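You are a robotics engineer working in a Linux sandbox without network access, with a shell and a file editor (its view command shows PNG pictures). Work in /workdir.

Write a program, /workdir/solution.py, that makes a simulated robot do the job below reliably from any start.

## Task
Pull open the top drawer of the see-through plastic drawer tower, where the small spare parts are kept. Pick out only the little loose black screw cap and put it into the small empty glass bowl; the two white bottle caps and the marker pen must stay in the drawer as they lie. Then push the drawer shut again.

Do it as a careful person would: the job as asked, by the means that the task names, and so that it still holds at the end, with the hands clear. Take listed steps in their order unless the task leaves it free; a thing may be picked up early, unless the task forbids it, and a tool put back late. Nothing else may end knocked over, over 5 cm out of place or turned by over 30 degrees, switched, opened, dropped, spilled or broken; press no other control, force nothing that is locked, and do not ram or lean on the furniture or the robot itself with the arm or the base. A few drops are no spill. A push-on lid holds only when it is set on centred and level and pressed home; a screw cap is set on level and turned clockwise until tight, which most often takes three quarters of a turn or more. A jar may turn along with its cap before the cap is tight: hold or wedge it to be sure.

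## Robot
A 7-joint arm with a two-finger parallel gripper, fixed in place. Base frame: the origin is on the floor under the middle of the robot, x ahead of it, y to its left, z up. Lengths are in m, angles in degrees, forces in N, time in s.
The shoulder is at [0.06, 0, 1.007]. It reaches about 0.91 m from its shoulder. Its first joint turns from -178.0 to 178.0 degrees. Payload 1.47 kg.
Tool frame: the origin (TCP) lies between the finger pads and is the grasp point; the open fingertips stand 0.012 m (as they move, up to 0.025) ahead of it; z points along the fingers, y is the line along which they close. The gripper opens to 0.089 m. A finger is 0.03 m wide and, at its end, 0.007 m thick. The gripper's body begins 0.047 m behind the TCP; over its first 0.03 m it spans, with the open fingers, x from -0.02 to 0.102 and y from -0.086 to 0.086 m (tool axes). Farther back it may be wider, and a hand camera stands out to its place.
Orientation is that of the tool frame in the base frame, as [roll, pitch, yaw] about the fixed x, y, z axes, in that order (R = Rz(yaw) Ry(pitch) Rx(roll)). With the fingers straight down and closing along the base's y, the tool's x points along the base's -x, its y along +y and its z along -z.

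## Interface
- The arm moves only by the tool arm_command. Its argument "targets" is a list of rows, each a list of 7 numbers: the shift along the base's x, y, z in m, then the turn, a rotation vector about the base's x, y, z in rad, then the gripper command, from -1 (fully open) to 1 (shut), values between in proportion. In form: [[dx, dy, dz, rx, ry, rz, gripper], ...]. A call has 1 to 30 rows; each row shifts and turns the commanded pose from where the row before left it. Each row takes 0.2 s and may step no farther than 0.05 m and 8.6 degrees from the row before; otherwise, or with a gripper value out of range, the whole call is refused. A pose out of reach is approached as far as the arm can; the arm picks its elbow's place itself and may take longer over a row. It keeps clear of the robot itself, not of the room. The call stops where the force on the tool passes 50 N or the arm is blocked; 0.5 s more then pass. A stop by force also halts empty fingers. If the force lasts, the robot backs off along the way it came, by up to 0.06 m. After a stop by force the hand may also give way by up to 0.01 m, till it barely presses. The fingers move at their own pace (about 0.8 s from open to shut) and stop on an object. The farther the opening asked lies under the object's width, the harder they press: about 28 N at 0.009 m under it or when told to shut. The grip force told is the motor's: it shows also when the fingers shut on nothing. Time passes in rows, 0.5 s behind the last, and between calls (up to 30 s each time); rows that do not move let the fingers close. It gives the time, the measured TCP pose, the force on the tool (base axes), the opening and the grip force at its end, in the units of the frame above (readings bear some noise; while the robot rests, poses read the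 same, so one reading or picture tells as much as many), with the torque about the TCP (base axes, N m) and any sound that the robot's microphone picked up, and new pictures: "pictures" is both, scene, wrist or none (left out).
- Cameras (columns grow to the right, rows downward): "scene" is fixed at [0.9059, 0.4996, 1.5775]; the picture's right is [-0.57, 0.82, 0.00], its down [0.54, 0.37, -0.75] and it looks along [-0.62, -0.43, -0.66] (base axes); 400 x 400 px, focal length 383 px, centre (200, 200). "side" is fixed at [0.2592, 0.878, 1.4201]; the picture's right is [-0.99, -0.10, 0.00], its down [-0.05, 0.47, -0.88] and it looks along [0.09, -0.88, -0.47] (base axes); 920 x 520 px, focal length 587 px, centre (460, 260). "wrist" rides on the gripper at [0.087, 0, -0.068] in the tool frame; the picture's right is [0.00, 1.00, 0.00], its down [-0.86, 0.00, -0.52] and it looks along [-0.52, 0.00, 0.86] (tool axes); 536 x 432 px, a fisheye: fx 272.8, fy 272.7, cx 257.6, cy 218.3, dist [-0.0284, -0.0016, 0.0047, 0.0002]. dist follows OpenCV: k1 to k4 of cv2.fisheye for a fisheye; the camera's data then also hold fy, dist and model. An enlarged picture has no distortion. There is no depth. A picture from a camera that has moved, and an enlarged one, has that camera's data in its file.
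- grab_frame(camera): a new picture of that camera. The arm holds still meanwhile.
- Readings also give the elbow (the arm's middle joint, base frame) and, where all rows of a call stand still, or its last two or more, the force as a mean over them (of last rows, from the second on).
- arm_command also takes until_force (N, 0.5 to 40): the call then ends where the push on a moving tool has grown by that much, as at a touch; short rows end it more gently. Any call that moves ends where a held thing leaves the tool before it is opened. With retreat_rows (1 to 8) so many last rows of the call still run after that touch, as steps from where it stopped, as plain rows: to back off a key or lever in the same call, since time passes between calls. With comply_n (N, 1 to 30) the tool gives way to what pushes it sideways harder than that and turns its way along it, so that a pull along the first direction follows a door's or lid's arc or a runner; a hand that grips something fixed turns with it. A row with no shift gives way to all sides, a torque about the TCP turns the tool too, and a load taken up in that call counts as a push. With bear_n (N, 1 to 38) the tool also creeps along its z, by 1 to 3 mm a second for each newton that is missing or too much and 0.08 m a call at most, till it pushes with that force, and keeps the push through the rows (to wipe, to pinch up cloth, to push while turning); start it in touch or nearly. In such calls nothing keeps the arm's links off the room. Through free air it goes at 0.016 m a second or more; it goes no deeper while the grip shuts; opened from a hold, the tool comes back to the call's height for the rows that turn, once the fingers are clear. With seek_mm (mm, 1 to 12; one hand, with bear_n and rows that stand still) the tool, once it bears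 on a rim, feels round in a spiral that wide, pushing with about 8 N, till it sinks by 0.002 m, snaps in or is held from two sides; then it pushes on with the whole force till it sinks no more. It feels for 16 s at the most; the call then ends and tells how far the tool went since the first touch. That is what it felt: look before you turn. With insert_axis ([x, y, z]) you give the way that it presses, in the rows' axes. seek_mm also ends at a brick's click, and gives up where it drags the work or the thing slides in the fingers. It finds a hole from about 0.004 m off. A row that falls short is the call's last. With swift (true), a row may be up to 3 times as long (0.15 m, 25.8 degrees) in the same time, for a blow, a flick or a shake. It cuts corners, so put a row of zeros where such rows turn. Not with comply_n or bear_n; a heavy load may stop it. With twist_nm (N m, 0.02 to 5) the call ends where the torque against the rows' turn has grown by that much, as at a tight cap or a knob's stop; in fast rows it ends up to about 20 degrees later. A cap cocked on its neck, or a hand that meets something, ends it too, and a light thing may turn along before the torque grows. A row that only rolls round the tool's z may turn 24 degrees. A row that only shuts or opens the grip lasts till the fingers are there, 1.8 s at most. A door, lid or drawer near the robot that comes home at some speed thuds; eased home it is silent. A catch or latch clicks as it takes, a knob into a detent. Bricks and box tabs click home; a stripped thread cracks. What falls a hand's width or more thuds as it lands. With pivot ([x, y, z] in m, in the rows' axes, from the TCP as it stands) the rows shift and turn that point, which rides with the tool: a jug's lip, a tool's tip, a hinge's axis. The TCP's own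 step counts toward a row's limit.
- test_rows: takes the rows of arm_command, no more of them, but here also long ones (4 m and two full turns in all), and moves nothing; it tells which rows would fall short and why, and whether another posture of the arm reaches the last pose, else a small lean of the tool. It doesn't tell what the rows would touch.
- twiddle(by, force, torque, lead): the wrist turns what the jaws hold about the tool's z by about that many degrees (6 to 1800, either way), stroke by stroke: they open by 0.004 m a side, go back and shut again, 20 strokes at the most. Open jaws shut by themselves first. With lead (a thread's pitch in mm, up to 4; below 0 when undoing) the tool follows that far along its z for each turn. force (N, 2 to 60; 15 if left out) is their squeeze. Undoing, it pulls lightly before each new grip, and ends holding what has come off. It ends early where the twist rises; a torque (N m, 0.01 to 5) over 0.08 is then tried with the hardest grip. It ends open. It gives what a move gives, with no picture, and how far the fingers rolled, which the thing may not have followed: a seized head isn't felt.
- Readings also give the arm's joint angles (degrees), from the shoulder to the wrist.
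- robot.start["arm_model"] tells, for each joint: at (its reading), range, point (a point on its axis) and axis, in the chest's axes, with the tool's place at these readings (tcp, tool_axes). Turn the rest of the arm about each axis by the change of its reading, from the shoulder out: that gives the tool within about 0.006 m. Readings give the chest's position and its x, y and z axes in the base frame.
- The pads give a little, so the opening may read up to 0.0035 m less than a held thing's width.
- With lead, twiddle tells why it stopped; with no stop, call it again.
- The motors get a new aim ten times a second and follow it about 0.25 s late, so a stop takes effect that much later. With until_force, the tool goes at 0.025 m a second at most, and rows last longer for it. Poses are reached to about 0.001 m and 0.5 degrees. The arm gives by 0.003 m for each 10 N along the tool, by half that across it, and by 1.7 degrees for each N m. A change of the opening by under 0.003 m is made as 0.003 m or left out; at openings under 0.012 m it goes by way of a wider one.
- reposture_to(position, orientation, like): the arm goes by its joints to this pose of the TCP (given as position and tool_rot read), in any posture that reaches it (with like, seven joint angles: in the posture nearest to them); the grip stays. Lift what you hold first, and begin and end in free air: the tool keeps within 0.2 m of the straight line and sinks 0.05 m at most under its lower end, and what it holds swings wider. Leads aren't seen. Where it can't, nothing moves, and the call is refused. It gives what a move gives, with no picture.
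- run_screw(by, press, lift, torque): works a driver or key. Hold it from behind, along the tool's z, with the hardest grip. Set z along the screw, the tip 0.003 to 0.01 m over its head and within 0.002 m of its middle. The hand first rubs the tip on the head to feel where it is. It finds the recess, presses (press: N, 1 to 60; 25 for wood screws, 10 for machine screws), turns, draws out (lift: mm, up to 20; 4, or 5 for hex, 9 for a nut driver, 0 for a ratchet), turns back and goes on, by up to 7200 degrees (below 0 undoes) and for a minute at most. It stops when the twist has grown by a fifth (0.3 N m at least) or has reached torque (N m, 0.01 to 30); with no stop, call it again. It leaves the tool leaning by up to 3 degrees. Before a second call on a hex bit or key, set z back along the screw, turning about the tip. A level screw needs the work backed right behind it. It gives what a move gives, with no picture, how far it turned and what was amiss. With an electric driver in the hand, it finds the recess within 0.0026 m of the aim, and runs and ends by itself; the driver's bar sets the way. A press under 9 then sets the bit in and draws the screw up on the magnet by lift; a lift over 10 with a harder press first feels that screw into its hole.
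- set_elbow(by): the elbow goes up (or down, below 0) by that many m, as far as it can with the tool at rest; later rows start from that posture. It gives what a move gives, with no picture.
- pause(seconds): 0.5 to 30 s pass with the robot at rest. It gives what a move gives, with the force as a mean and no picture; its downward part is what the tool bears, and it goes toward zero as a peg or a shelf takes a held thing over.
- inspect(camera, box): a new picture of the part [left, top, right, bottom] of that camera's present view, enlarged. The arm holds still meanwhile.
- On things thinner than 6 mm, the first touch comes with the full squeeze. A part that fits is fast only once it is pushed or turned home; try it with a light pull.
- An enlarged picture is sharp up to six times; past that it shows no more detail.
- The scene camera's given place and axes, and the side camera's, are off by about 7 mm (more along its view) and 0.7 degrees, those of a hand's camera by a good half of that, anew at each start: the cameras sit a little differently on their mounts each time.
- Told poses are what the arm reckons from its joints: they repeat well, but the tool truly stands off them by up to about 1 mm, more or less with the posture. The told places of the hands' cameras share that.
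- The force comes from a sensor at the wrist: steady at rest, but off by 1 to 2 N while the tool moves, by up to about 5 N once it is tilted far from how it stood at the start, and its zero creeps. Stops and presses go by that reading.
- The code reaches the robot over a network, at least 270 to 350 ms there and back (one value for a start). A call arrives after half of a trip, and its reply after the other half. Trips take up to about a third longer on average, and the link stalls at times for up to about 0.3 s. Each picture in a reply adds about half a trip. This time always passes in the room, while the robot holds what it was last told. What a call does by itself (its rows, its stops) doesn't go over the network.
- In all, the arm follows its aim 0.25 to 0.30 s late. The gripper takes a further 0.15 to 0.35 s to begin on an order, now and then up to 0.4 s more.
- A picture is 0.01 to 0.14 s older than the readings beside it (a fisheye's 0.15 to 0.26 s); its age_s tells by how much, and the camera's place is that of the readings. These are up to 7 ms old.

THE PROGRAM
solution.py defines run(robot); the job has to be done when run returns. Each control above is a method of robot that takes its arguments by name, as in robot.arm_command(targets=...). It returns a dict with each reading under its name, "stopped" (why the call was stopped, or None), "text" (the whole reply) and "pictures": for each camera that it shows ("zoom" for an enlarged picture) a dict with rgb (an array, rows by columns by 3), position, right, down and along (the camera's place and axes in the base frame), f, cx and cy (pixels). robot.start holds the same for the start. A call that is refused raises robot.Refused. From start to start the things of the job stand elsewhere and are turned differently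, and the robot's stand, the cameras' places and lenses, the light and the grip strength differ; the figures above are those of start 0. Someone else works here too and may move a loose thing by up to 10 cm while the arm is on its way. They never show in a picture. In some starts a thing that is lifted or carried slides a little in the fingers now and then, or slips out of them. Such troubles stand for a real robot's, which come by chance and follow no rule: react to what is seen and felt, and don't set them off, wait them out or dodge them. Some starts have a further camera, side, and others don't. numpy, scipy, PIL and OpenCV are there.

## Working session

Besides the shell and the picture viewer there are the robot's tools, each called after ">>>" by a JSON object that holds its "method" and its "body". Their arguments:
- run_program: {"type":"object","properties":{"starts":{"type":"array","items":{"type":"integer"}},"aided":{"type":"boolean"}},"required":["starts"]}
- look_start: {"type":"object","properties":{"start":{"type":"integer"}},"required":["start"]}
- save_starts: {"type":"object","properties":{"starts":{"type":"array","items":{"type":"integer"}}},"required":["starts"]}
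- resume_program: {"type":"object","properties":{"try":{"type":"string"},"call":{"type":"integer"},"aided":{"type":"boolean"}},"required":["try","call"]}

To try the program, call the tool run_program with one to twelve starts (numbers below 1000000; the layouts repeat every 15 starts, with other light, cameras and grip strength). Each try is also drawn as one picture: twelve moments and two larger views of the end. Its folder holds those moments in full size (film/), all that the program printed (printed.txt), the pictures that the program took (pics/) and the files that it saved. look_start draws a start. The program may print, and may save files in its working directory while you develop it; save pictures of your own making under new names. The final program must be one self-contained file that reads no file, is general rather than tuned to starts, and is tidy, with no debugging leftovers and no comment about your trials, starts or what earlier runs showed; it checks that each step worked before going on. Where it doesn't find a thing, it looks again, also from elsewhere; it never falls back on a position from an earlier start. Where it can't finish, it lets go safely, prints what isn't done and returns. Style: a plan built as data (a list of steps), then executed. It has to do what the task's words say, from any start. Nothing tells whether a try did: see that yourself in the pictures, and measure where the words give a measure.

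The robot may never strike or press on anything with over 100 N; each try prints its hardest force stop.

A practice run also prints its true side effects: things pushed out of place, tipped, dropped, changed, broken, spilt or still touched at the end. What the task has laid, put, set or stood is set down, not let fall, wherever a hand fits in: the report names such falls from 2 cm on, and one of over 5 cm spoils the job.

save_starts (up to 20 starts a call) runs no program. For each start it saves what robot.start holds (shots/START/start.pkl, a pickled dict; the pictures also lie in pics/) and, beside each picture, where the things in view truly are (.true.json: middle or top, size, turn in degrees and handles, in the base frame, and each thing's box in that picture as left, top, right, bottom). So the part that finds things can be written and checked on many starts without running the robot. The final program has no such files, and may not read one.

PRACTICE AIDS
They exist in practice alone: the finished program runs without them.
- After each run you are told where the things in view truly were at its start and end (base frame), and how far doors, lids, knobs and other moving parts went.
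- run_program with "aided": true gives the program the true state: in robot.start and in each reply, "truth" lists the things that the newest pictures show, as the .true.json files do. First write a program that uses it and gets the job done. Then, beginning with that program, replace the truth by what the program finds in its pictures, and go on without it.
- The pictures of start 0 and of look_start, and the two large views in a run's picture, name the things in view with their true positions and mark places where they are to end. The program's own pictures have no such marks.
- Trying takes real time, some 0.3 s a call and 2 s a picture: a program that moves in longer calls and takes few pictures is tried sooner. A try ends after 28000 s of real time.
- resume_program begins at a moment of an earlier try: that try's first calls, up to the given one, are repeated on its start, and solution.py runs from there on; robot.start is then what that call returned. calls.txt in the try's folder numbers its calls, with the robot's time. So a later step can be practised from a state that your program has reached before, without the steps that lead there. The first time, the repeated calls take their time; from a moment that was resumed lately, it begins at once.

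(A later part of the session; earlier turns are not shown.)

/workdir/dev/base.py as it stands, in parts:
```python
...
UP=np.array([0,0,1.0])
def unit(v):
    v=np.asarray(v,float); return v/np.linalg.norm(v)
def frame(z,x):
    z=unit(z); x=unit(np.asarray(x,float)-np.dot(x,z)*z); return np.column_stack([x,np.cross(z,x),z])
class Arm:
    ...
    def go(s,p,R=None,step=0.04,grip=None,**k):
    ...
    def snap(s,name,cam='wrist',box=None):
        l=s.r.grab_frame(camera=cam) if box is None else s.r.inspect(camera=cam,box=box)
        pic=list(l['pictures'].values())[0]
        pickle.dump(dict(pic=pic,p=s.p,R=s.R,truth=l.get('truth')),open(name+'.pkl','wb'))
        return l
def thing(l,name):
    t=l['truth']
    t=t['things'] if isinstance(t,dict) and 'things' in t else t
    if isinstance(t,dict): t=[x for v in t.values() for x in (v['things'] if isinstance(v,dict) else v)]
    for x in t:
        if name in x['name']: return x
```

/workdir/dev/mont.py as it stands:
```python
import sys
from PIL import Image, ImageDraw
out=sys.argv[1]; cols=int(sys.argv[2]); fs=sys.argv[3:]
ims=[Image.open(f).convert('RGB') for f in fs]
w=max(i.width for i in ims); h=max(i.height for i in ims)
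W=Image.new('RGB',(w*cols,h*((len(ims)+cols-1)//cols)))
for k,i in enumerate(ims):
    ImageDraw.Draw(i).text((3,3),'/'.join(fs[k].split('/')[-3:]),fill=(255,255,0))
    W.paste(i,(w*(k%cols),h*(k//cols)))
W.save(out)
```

View /tmp/m.png

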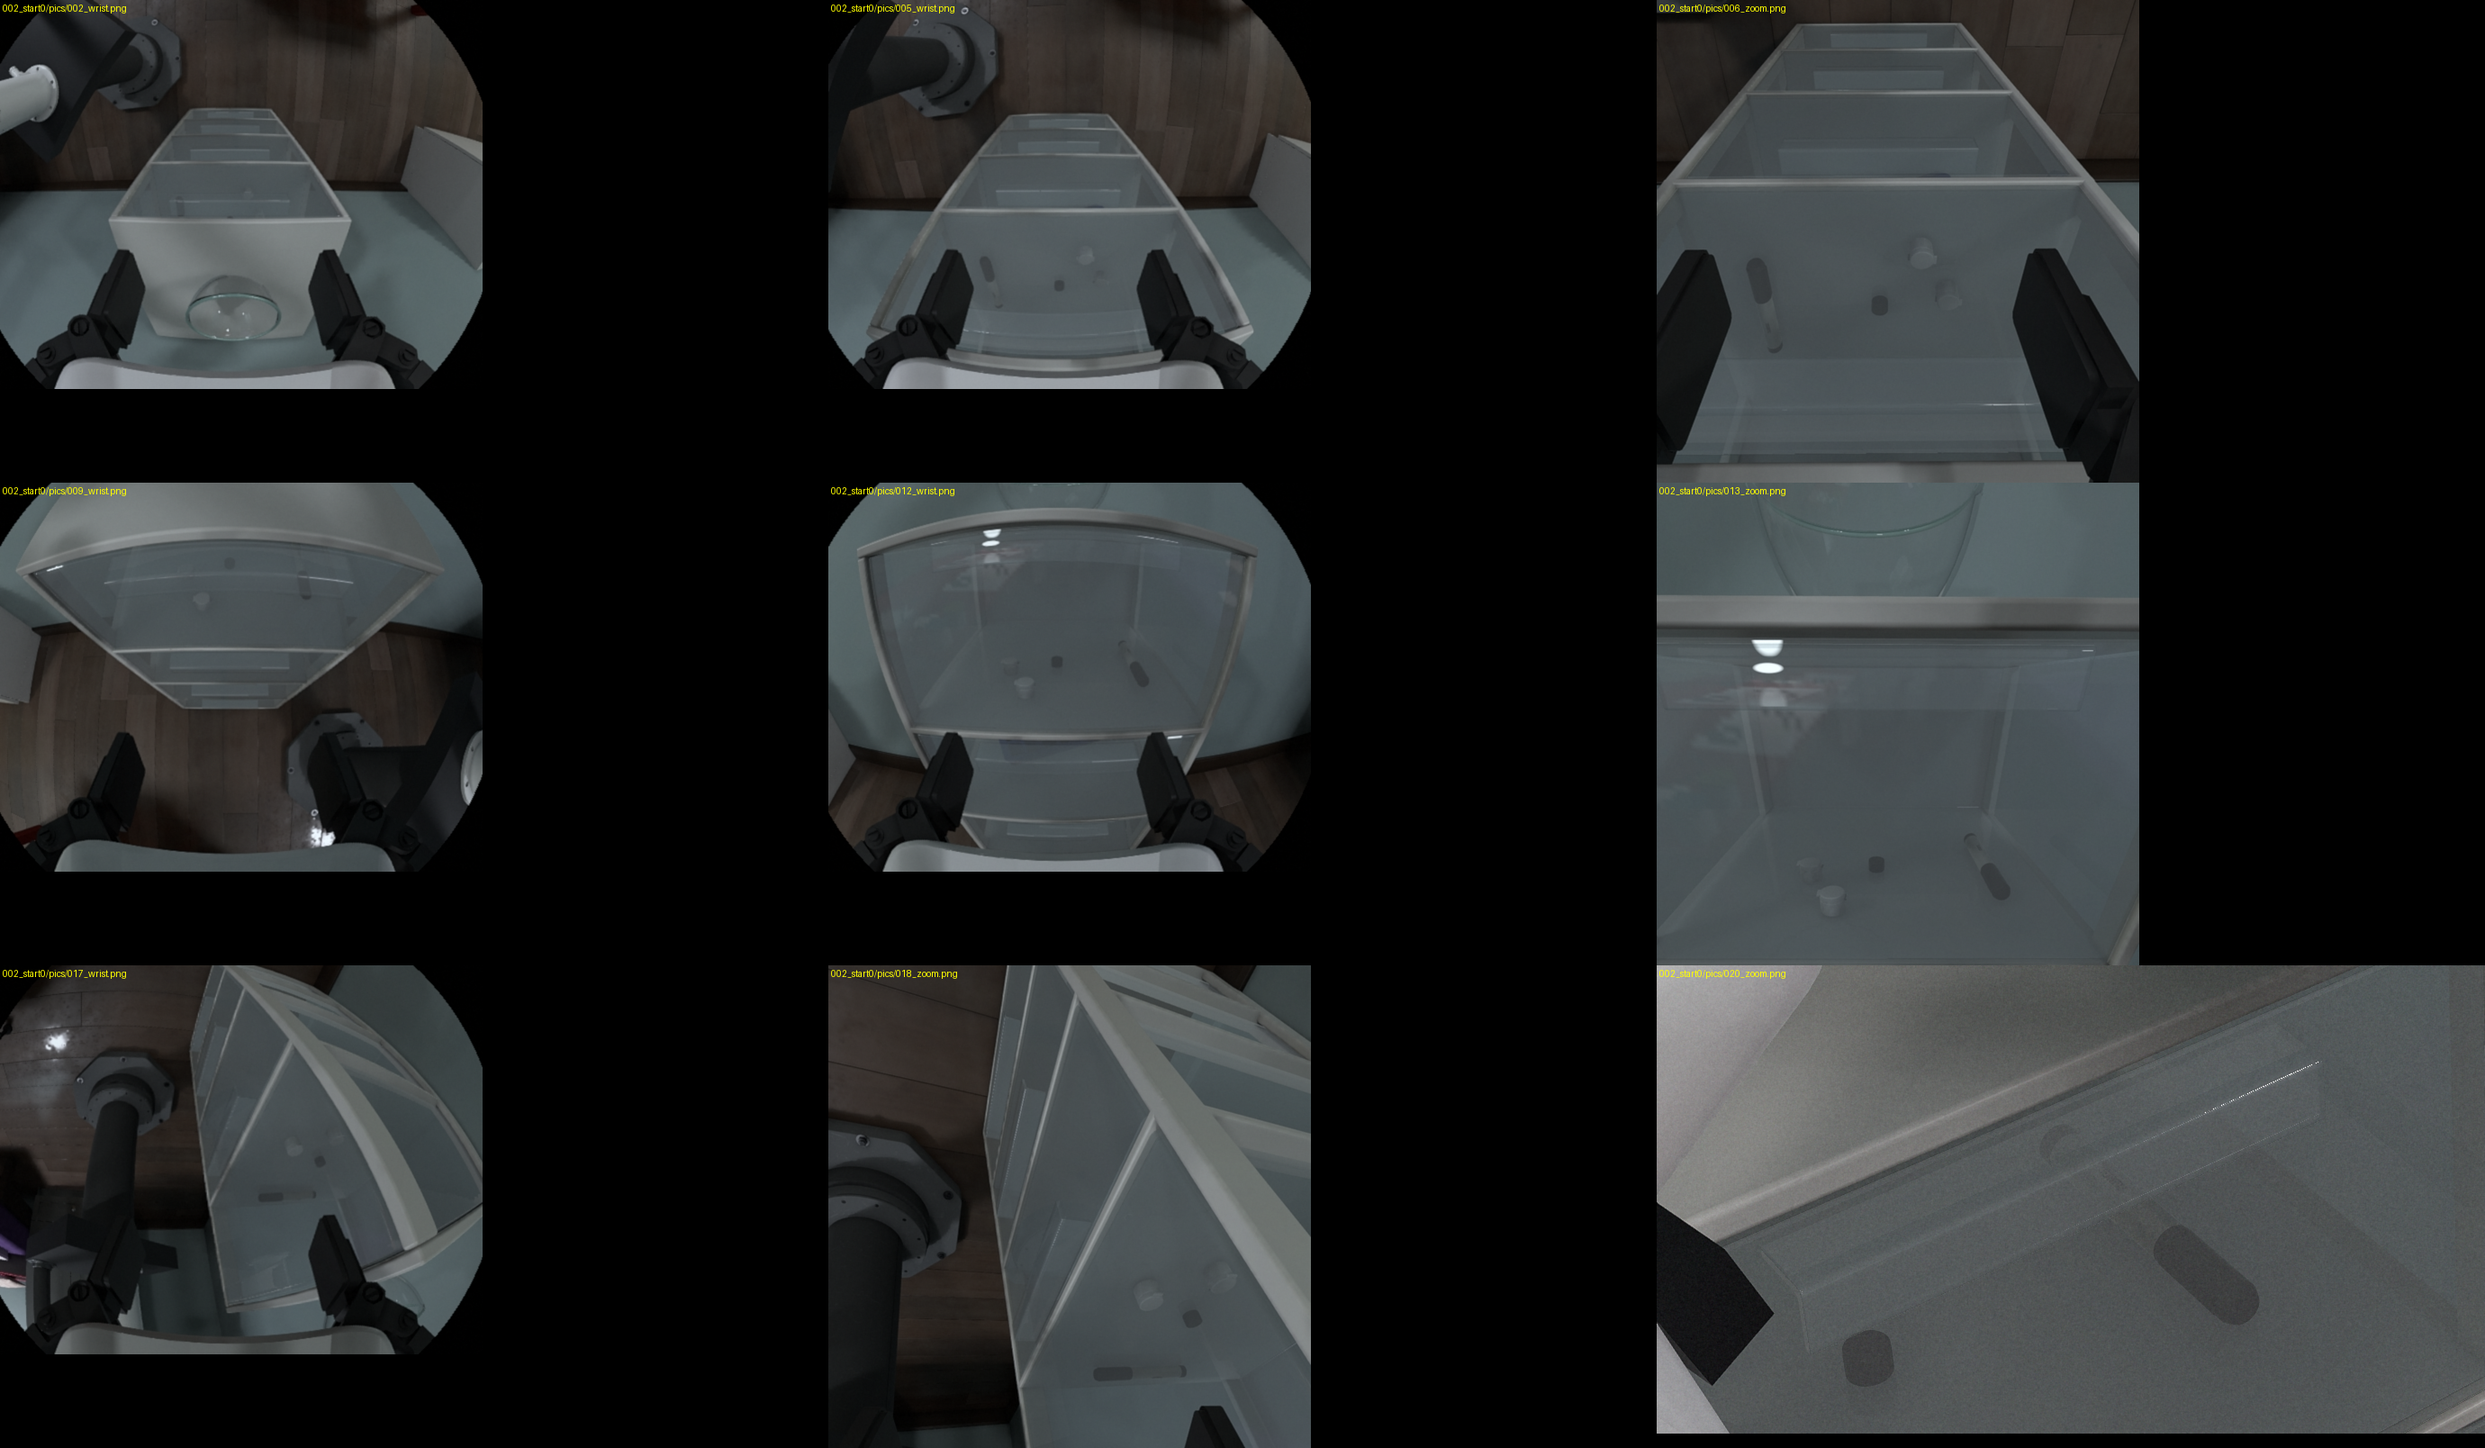

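```bash
cd /workdir; cat > dev/cam.py <<'EOF'
import numpy as np, cv2, json, pickle
from PIL import Image
def load(path):
    d=json.load(open(path.replace('.png','.json'))); d['rgb']=np.array(Image.open(path).convert('RGB'))
    return d
def axes(p): return np.array([p['right'],p['down'],p['along']],float)
def project(p,X):
    X=np.asarray(X,float); c=(X-np.array(p['position']))@axes(p).T
    if p.get('model')=='fisheye':
        r=np.hypot(c[...,0],c[...,1]); th=np.arctan2(r,c[...,2]); k=p['dist']
        td=th*(1+k[0]*th**2+k[1]*th**4+k[2]*th**6+k[3]*th**8); s=td/np.maximum(r,1e-9)
    else: s=1/np.maximum(c[...,2],1e-6)
    return np.stack([p['cx']+p['f']*c[...,0]*s,p['cy']+p.get('fy',p['f'])*c[...,1]*s],-1)
def rays(p,uv):
    uv=np.asarray(uv,float); x=(uv[...,0]-p['cx'])/p['f']; y=(uv[...,1]-p['cy'])/p.get('fy',p['f'])
    if p.get('model')=='fisheye':
        td=np.hypot(x,y); th=td.copy(); k=p['dist']
        for _ in range(8): th=td/(1+k[0]*th**2+k[1]*th**4+k[2]*th**6+k[3]*th**8)
        s=np.sin(th)/np.maximum(td,1e-9); c=np.stack([x*s,y*s,np.cos(th)],-1)
    else: c=np.stack([x,y,np.ones_like(x)],-1)
    d=c@axes(p); return d/np.linalg.norm(d,axis=-1,keepdims=True)
def onz(p,uv,z):
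    d=rays(p,uv); o=np.array(p['position']); return o+d*((z-o[2])/d[...,2:3])
def tri(obs):
    A=np.zeros((3,3));b=np.zeros(3)
    for p,uv in obs:
        d=rays(p,uv); M=np.eye(3)-np.outer(d,d); A+=M; b+=M@np.array(p['position'])
    return np.linalg.solve(A,b)
def stretch(rgb,lo=2,hi=98):
    a,b=np.percentile(rgb,[lo,hi]); return np.clip((rgb-a)/(b-a)*255,0,255).astype(np.uint8)
EOF
python3 -c "
import sys; sys.path.insert(0,'dev')
from cam import *
p=load('runs/002_start0/pics/020_zoom.png'); g=cv2.GaussianBlur(p['rgb'].astype(np.float32).mean(2),(0,0),1.2)
g=g-cv2.GaussianBlur(g,(0,0),25)
a=np.clip(128+g*16,0,255).astype(np.uint8)
p=load('runs/002_start0/pics/012_wrist.png'); g=cv2.resize(p['rgb'].astype(np.float32).mean(2)[:200,40:500],None,fx=2,fy=2,interpolation=cv2.INTER_CUBIC)
g=g-cv2.GaussianBlur(g,(0,0),25);b=np.clip(128+g*16,0,255).astype(np.uint8)
p=load('runs/002_start0/pics/009_wrist.png'); g=cv2.resize(p['rgb'].astype(np.float32).mean(2)[:200,40:500],None,fx=2,fy=2,interpolation=cv2.INTER_CUBIC)
g=g-cv2.GaussianBlur(g,(0,0),25);c=np.clip(128+g*16,0,255).astype(np.uint8)
Image.fromarray(np.vstack([a,b,c])).save('/tmp/m.png'); print(a.shape,b.shape)
"
```

```text
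(520, 920) (400, 920)
```

View /tmp/m.png

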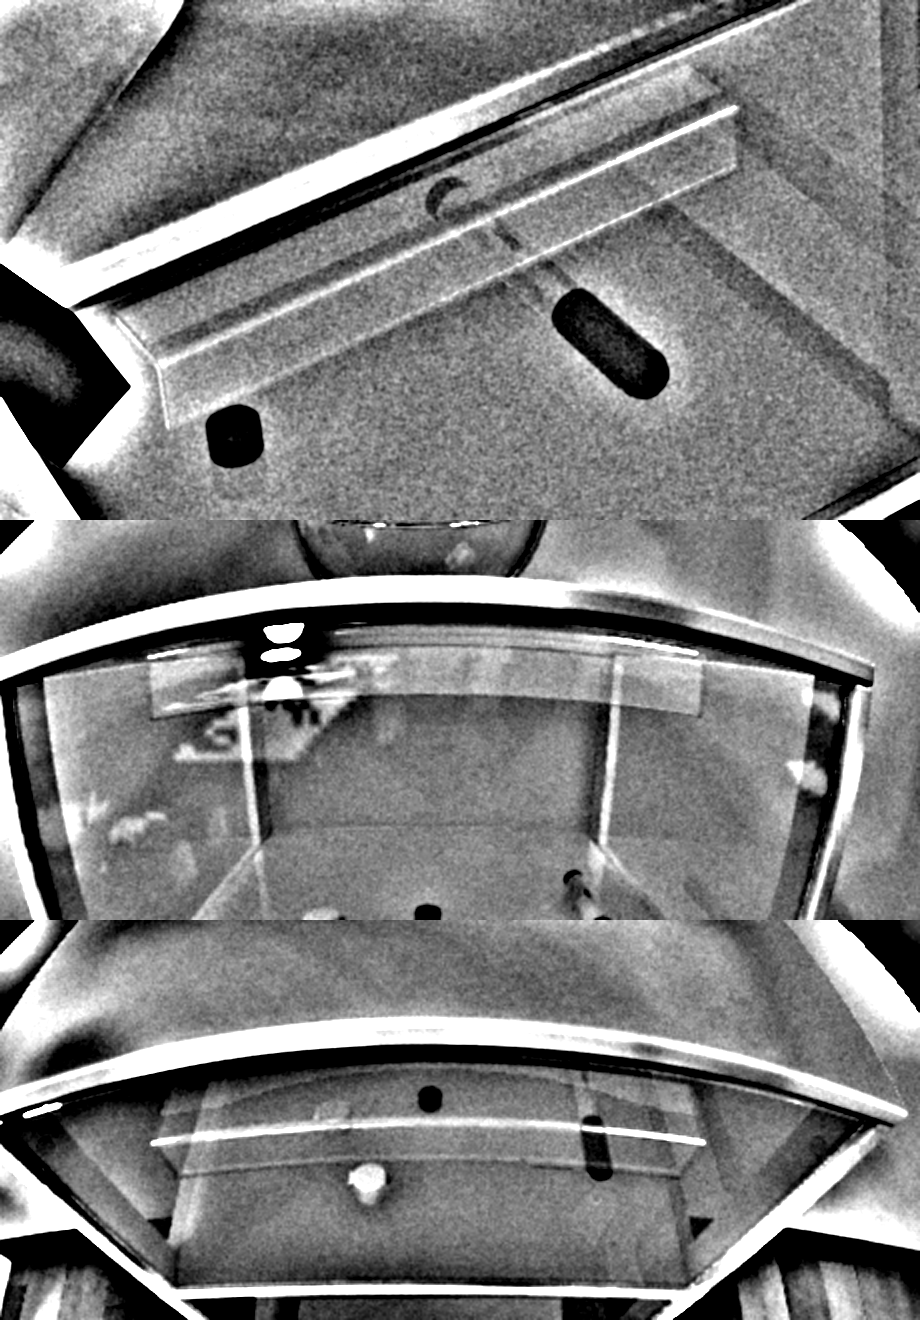

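```bash
cd /workdir; python3 -c "
import sys; sys.path.insert(0,'dev')
from cam import *
np.set_printoptions(precision=4,suppress=True)
P=lambda n: load(f'runs/002_start0/pics/{n}.png')
s,a,b=P('020_zoom'),P('012_wrist'),P('009_wrist')
A=lambda x,y:(40+(x+.5)/2-.5,(y-520+.5)/2-.5); B=lambda x,y:(40+(x+.5)/2-.5,(y-920+.5)/2-.5)
h=np.array([0.484,0.152,0]); n=np.array([-1,1,0])/2**.5; t=np.cross([0,0,1],n)
L=lambda X: np.array([(X-h)@n,(X-h)@t,X[2]])
for name,o in dict(topL=[(a,A(149,656)),(b,B(152,1142)),(s,(159,364))],topR=[(a,A(699,652)),(b,B(706,1142)),(s,(738,107))],botL=[(a,A(154,716)),(b,B(179,1176)),(s,(168,427))],botR=[(a,A(701,715)),(b,B(684,1176)),(s,(737,167))],rootR=[(b,B(692,1112)),(s,(690,66))],cornR=[(a,A(873,665)),(b,B(908,1108))]).items():
    print(name,L(tri(o[:2])),L(tri(o)))
w=P('002_wrist')
im=cv2.resize(w['rgb'][100:400,100:420],None,fx=3,fy=3,interpolation=cv2.INTER_CUBIC)
Image.fromarray(stretch(im)).save('/tmp/m.png')
for uv in [(121,244),(390,244),(176,371),(338,372)]: print(L(onz(w,uv,0.88)))
w=P('000_side')
for uv in [(159,277),(346,221),(455,290),(238,383)]: print(L(onz(w,uv,0.88)))
"
```

```text
topL [ 0.0013 -0.0947  0.8535] [ 0.001  -0.0927  0.8567]
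topR [0.0017 0.0839 0.8532] [-0.0022  0.0879  0.855 ]
botL [ 0.0025 -0.0935  0.8325] [ 0.0014 -0.0922  0.8357]
botR [0.0022 0.0852 0.8319] [-0.0018  0.0883  0.8337]
rootR [0.0657 0.0307 0.9362] [0.0657 0.0307 0.9362]
cornR [-0.027   0.1906  0.8722] [-0.027   0.1906  0.8722]
[-0.0291  0.1945  0.88  ]
[-0.0277 -0.1881  0.88  ]
[-0.4109  0.1924  0.88  ]
[-0.415  -0.1936  0.88  ]
[-0.4125 -0.1943  0.88  ]
[-0.4172  0.1998  0.88  ]
[-0.031   0.2031  0.88  ]
[-0.0248 -0.1911  0.88  ]
```

```bash
cd /workdir; cat dev/base.py > solution.py; cat >> solution.py <<'EOF'
def G(w): return float(np.clip(1-2*w/0.089,-1,1))
def run(robot):
    a=Arm(robot)
    d=thing(robot.start,'drawer'); h=np.array(d['handles'][0]); n=unit(d['axis']); t=np.cross(UP,n)
    c=np.array(thing(robot.start,'vial')['centre'])
    R=frame(-n,-t)
    def row(p0,R0,p1,R1): return [*map(float,p1-p0),*map(float,Rot.from_matrix(R1@R0.T).as_rotvec()),-1.0]
    for sx in (1,-1):
      for yaw in (-30,0,30):
        Ry=Rot.from_euler('z',yaw,degrees=True).as_matrix()@frame(-n,sx*t)
        p1=h+n*0.12+UP*0.2
        l=robot.test_rows(targets=[row(a.p,a.R,p1,Ry),row(p1,Ry,h+n*0.12,Ry),row(h+n*0.12,Ry,h,Ry),row(h,Ry,h+n*0.3,Ry)])
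        print(sx,yaw,l['text'],[k for k in l])
    a.go(h+n*0.12+UP*0.2,frame(-UP,n))
    a.snap('g1',cam='side',box=[380,0,780,300])
    a.go(h+n*0.12+UP*0.1,frame(-UP-n,-t))
    a.go(h+n*0.05,R,grip=G(0.046))
    a.snap('w1')
    a.go(h+n*0.015,R)
    a.go(h-n*0.02,R,step=0.004,until_force=3); print(a.last['text'], (a.p-h)@n)
    a.go(a.p+n*0.003,R)
    a.go(a.p,R,grip=1.0); print(a.last['text'])
    a.snap('w2')
    a.snap('g2',cam='side',box=[280,280,560,480])
    for k in range(5):
        a.go(a.p+n*0.056,R,step=0.014); print((a.p-h)@n)
    a.go(a.p+n*0.04,R,step=0.004,until_force=6); print(a.last['text'], (a.p-h)@n)
    a.go(a.p-n*0.003,R)
    a.go(a.p,R,grip=G(0.05))
    a.go(a.p+n*0.05,R)
    a.go(a.p+UP*0.15,R)
    a.go(h+n*0.14+UP*0.15,frame(-UP,-t))
    a.snap('w3')
    a.snap('g3',cam='side',box=[380,100,780,400])
    a.go(h+n*0.14+UP*0.05,frame(-UP,n),grip=-1.0)
    a.snap('w4')
    a.snap('z4',box=[130,100,400,320])
    a.snap('s4',cam='side')
EOF
```

```text
(no output)
```

>>> {"method": "run_program", "body": {"starts": [0], "aided": true}}

```text
start 0: the program ran to its end; ended at 48 s after 34 calls; force stops 0; side effects: none; picture: runs/003_start0/film.png
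truly, at the start (base frame, m): top drawer tower drawer middle [0.633, 0.004, 0.729], slid to 0.0 (shut 0.0, open 0.304); vial cap middle [0.608, 0.028, 0.672], turned 135.0 degrees; small glass bowl middle [0.609, 0.036, 0.92], turned -110.0 degrees
truly, at the end (base frame, m): top drawer tower drawer middle [0.419, 0.217, 0.729], slid to 0.3019 (shut 0.0, open 0.304); vial cap middle [0.395, 0.242, 0.672], turned 135.0 degrees; small glass bowl middle [0.609, 0.036, 0.92], turned -110.0 degrees; yellow dye lid middle [0.43, 0.306, 0.682], turned to -0.0 degrees (shut 0.0, open 165.0); red dye lid middle [0.367, 0.327, 0.682], turned to -0.0 degrees (shut 0.0, open 165.0); bottle cap middle [0.43, 0.305, 0.672], turned 135.0 degrees; bottle cap middle [0.366, 0.327, 0.672], turned 135.0 degrees; marker pen middle [0.31, 0.157, 0.674], turned 135.0 degrees
truly, parts that move: top drawer tower drawer slides from 0 (shut) to 304 (open) mm: 0 at the start, 0 to 304.2 on the way, 301.9 at the end; red dye lid turns from 0 (shut) to 165 (open) degrees: -0 at the start, -0 to -0 on the way, -0 at the end; yellow dye lid turns from 0 (shut) to 165 (open) degrees: -0 at the start, -0 to -0 on the way, -0 at the end; second drawer tower drawer slides from 0 (shut) to 304 (open) mm: 0 at the start, 0 to 0 on the way, 0 at the end
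> [0.4054, 0.2305, 0.8492] [89.5, -0.1, 45.0] F [1.7, -2.9, 8.0] w 0.0235 28.2 q [56.6, 38.1, 12.8, 120.9, -72.2, 105.3, 72.2] None
0.11108647532440663
go [0.366 0.27  0.849] -> [0.3654, 0.2705, 0.8493] [90.0, -0.1, 44.8] F [2.2, -2.2, 8.0] w 0.0235 28.4 q [61.3, 41.1, 15.4, 115.0, -67.2, 109.9, 71.7] None
0.16765501781933043
go [0.326 0.31  0.849] -> [0.3265, 0.3092, 0.8493] [90.1, -0.1, 44.6] F [2.4, -3.3, 9.1] w 0.0235 27.7 q [66.3, 45.1, 17.2, 107.5, -63.3, 114.8, 71.0] None
0.2225265040394065
go [0.287 0.349 0.849] -> [0.2872, 0.3488, 0.8495] [90.1, -0.1, 44.6] F [2.3, -3.3, 8.8] w 0.0235 27.9 q [71.6, 49.9, 18.2, 98.2, -60.6, 120.0, 69.8] None
0.2783172290750251
go [0.259 0.377 0.85 ] -> [0.2661, 0.3696, 0.8493] [89.8, -0.1, 44.6] F [-0.3, -0.4, -0.5] w 0.0235 27.9 q [74.8, 53.0, 18.3, 92.5, -59.6, 122.9, 68.8] stopped in row 10: the force on the tool changed by as much as was asked; the commanded pose now lies on the row's line, as far along as the tool got
time_s: 32.2
position: [0.2661, 0.3696, 0.8493]
tool_rot: [89.8, -0.1, 44.6]
ft_force: [-0.3, -0.4, -0.5]
wrist_torque: [-0.09, -0.09, 0.03]
width: 0.0235
finger_force: 27.9
joint angles: [74.8, 53.0, 18.3, 92.5, -59.6, 122.9, 68.8]
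elbow: [0.1129, 0.2589, 1.1439]
joints allow a turn about the tool's z of: [110.0, -250.0]
chest position: [0.0002, 0.0001, 1.007]
chest axes: [[1.0, 0.0, 0.0], [0.0, 1.0, 0.0], [0.0, 0.0, 1.0]]
stopped in row 10: the force on the tool changed by as much as was asked; the commanded pose now lies on the row's line, as far along as the tool got 0.30794500320674145
go [0.268 0.367 0.849] -> [0.2676, 0.3682, 0.8491] [89.8, -0.1, 44.7] F [-1.5, 2.0, -0.7] w 0.0235 28.0 q [74.6, 52.7, 18.3, 93.0, -59.7, 122.7, 68.9] None
go [0.268 0.368 0.849] -> [0.2678, 0.3677, 0.8491] [90.4, 0.3, 45.4] F [0.0, 0.1, 0.3] w 0.0505 0.1 q [74.3, 51.9, 18.7, 94.2, -60.0, 121.9, 68.6] None
go [0.232 0.403 0.849] -> [0.2329, 0.4032, 0.8493] [90.3, -0.2, 44.7] F [0.2, -0.1, 0.4] w 0.0505 0.0 q [79.8, 58.0, 18.4, 82.4, -58.8, 127.1, 66.5] None
go [0.233 0.403 0.999] -> [0.2321, 0.4031, 0.9992] [89.9, 0.0, 45.0] F [0.1, 0.0, 0.1] w 0.0505 0.1 q [80.0, 40.6, 19.2, 87.4, -61.6, 134.3, 53.8] None
go [0.385 0.251 0.995] -> [0.3857, 0.2517, 0.9961] [179.6, -0.2, 45.2] F [1.0, -0.1, 0.1] w 0.0505 0.1 q [41.9, -12.3, -3.8, 125.2, -1.2, 66.9, -6.5] None
go [0.385 0.251 0.895] -> [0.385, 0.2498, 0.894] [-179.6, 0.1, 134.8] F [0.1, -0.2, 0.4] w 0.0887 0.0 q [47.2, -5.6, -9.4, 135.8, -1.3, 50.0, -96.2] None
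```

```bash
cd /workdir; head -60 runs/003_start0/printed.txt | cut -c1-420; ls runs/003_start0/pics/*.png;  python3 dev/mont.py /tmp/m.png 2 $(ls runs/003_start0/pics/*.png | grep -v 000_ | grep -v wrist| head -3) runs/003_start0/pics/*side.png;
```

```text
1 -30 every row is in reach ['stopped', 'text', 'every row is in reach', 'truth', 'pictures']
1 0 every row is in reach ['stopped', 'text', 'every row is in reach', 'truth', 'pictures']
1 30 every row is in reach ['stopped', 'text', 'every row is in reach', 'truth', 'pictures']
-1 -30 every row is in reach ['stopped', 'text', 'every row is in reach', 'truth', 'pictures']
-1 0 every row is in reach ['stopped', 'text', 'every row is in reach', 'truth', 'pictures']
-1 30 every row is in reach ['stopped', 'text', 'every row is in reach', 'truth', 'pictures']
go [0.399 0.237 1.045] -> [0.3997, 0.2362, 1.0446] [179.8, -0.1, 135.0] F [0.1, 0.1, 0.1] w 0.0887 0.0 q [53.9, -13.5, -17.1, 117.7, -4.0, 75.0, -96.7] None
go [0.399 0.237 0.945] -> [0.3997, 0.2371, 0.9449] [135.3, -0.1, 44.9] F [0.1, 0.1, 0.3] w 0.0887 0.1 q [42.2, -3.4, 14.0, 131.6, -46.4, 70.1, 35.1] None
go [0.449 0.187 0.845] -> [0.4484, 0.187, 0.845] [89.9, 0.1, 45.0] F [0.0, -0.3, 0.0] w 0.046 0.1 q [51.2, 35.9, 9.6, 125.5, -78.5, 99.8, 72.5] None
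go [0.473 0.163 0.845] -> [0.4728, 0.1628, 0.8451] [90.0, 0.1, 44.9] F [-0.1, 0.2, 0.3] w 0.046 0.1 q [48.4, 34.9, 7.3, 127.0, -82.2, 96.9, 72.4] None
go [0.498 0.138 0.845] -> [0.484, 0.1524, 0.8454] [89.9, 0.1, 44.9] F [-0.9, 0.5, 0.4] w 0.046 0.2 q [47.2, 34.6, 6.2, 127.5, -84.0, 95.7, 72.3] stopped in row 6: the force on the tool changed by as much as was asked; the commanded pose now lies on the row's line, as far along as the tool got
time_s: 15.7
position: [0.484, 0.1524, 0.8454]
tool_rot: [89.9, 0.1, 44.9]
ft_force: [-0.9, 0.5, 0.4]
wrist_torque: [0.0, -0.03, 0.02]
width: 0.046
finger_force: 0.2
joint angles: [47.2, 34.6, 6.2, 127.5, -84.0, 95.7, 72.3]
elbow: [0.1979, 0.1571, 1.2189]
joints allow a turn about the tool's z of: [100.0, -240.0]
chest position: [0.0002, 0.0001, 1.007]
chest axes: [[1.0, 0.0, 0.0], [0.0, 1.0, 0.0], [0.0, 0.0, 1.0]]
stopped in row 6: the force on the tool changed by as much as was asked; the commanded pose now lies on the row's line, as far along as the tool got 0.00028284271247462715
go [0.482 0.155 0.845] -> [0.4817, 0.1538, 0.8454] [90.0, 0.1, 44.8] F [-0.1, -0.3, 0.3] w 0.046 0.0 q [47.4, 34.5, 6.4, 127.5, -83.6, 95.8, 72.3] None
go [0.482 0.154 0.845] -> [0.4814, 0.1544, 0.849] [89.4, -0.1, 45.2] F [-3.2, 0.1, 10.6] w 0.0235 27.5 q [47.7, 34.3, 6.3, 127.8, -84.0, 96.3, 72.6] None
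time_s: 18.5
position: [0.4814, 0.1544, 0.849]
tool_rot: [89.4, -0.1, 45.2]
ft_force: [-3.2, 0.1, 10.6]
wrist_torque: [-0.22, -0.04, -0.04]
width: 0.0235
finger_force: 27.5
joint angles: [47.7, 34.3, 6.3, 127.8, -84.0, 96.3, 72.6]
elbow: [0.196, 0.158, 1.22]
joints allow a turn about the tool's z of: [100.0, -240.0]
chest position: [-0.0, 0.0001, 1.007]
chest axes: [[1.0, 0.0, 0.0002], [0.0, 1.0, 0.0], [-0.0002, 0.0, 1.0]]
go [0.442 0.194 0.849] -> [0.4449, 0.1907, 0.8491] [89.4, -0.1, 45.1] F [3.2, -2.8, 7.9] w 0.0235 28.5 q [51.9, 35.7, 9.7, 125.3, -78.0, 100.6, 72.4] None
0.055012907576313386
go [0.405 0.23  0.849] -> [0.4054, 0.2305, 0.8492] [89.5, -0.1, 45.0] F [1.7, -2.9, 8.0] w 0.0235 28.2 q [56.6, 38.1, 12.8, 120.9, -72.2, 105.3, 72.2] None
0.11108647532440663
go [0.366 0.27  0.849] -> [0.3654, 0.2705, 0.8493] [90.0, -0.1, 44.8] F [2.2, -2.2, 8.0] w 0.0235 28.4 q [61.3, 41.1, 15.4, 115.0, -67.2, 109.9, 71.7] None
0.16765501781933043
go [0.326 0.31  0.849] -> [0.3265, 0.3092, 0.8493] [90.1, -0.1, 44.6] F [2.4, -3.3, 9.1] w 0.0235 27.7 q [66.3, 45.1, 17.2, 107.5, -63.3, 114.8, 71.0] None
0.2225265040394065
go [0.287 0.349 0.849] -> [0.2872, 0.3488, 0.8495] [90.1, -0.1, 44.6] F [2.3, -3.3, 8.8] w 0.0235 27.9 q [71.6, 49.9, 18.2, 98.2, -60.6, 120.0, 69.8] None
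0.2783172290750251
go [0.259 0.377 0.85 ] -> [0.2661, 0.3696, 0.8493] [89.8, -0.1, 44.6] F [-0.3, -0.4, -0.5] w 0.0235 27.9 q [74.8, 53.0, 18.3, 92.5, -59.6, 122.9, 68.8] stopped in row 10: the force on the tool changed by as much as was asked; the commanded pose now lies on the row's line, as far along as the tool got
time_s: 32.2
position: [0.2661, 0.3696, 0.8493]
tool_rot: [89.8, -0.1, 44.6]
ft_force: [-0.3, -0.4, -0.5]
wrist_torque: [-0.09, -0.09, 0.03]
width: 0.0235
finger_force: 27.9
joint angles: [74.8, 53.0, 18.3, 92.5, -59.6, 122.9, 68.8]
elbow: [0.1129, 0.2589, 1.1439]
joints allow a turn about the tool's z of: [110.0, -250.0]
chest position: [0.0002, 0.0001, 1.007]
runs/003_start0/pics/000_scene.png
runs/003_start0/pics/000_side.png
runs/003_start0/pics/000_wrist.png
runs/003_start0/pics/009_zoom.png
runs/003_start0/pics/013_wrist.png
runs/003_start0/pics/019_wrist.png
runs/003_start0/pics/020_zoom.png
runs/003_start0/pics/035_wrist.png
runs/003_start0/pics/036_zoom.png
runs/003_start0/pics/039_wrist.png
runs/003_start0/pics/040_zoom.png
runs/003_start0/pics/041_side.png
```

View /tmp/m.png

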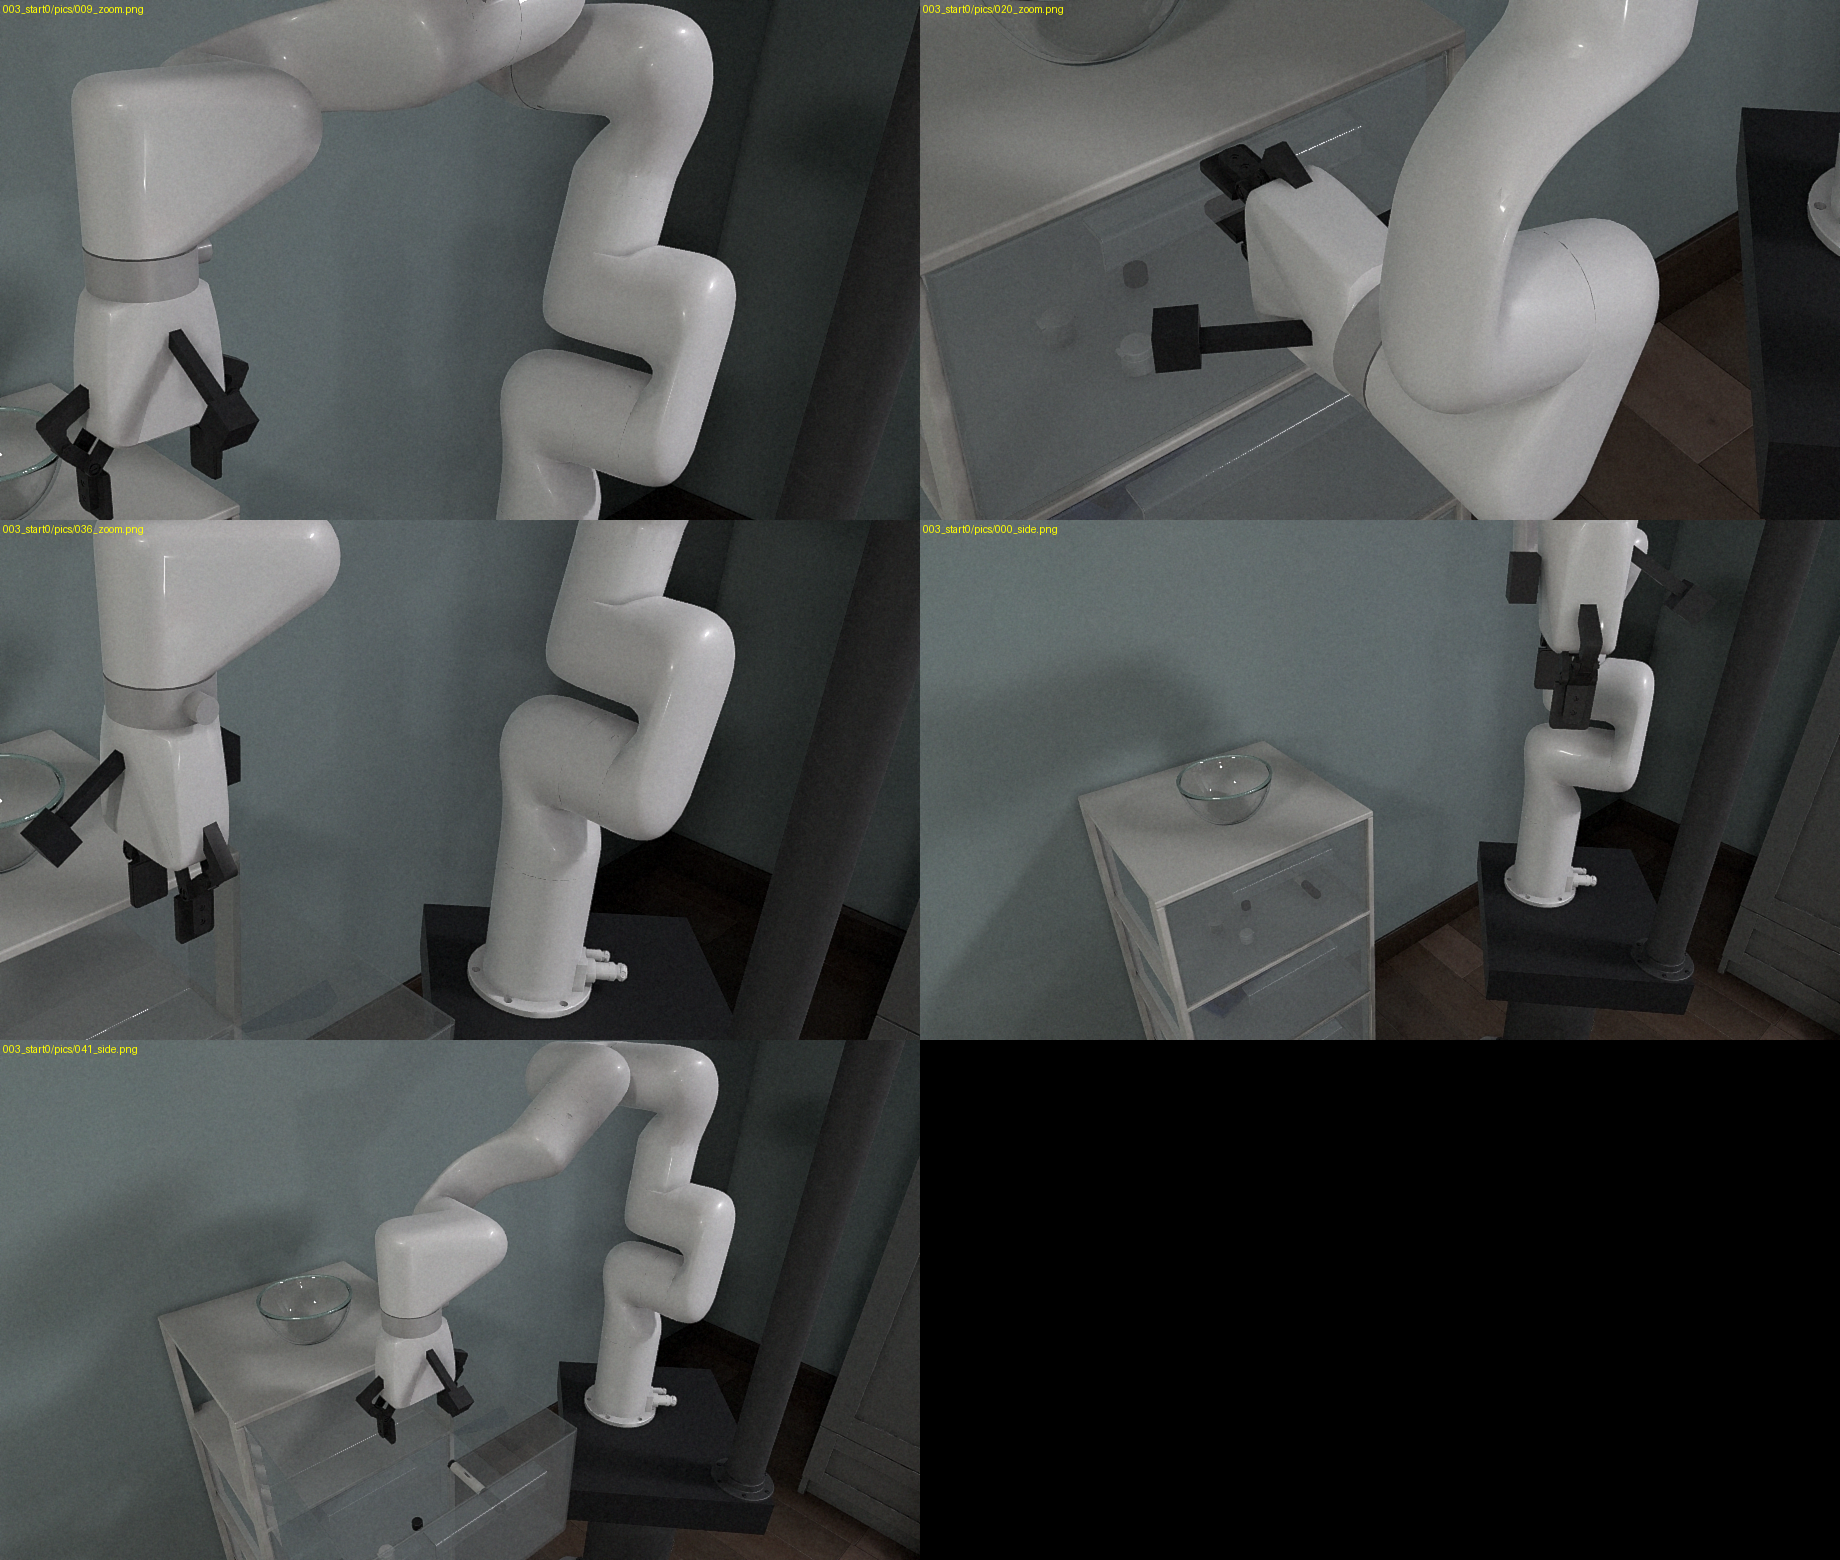

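```bash
cd /workdir; P=runs/003_start0/pics; python3 dev/mont.py /tmp/m.png 3 $P/013_wrist.png $P/019_wrist.png $P/035_wrist.png $P/039_wrist.png $P/040_zoom.png
```

```text
(no output)
```

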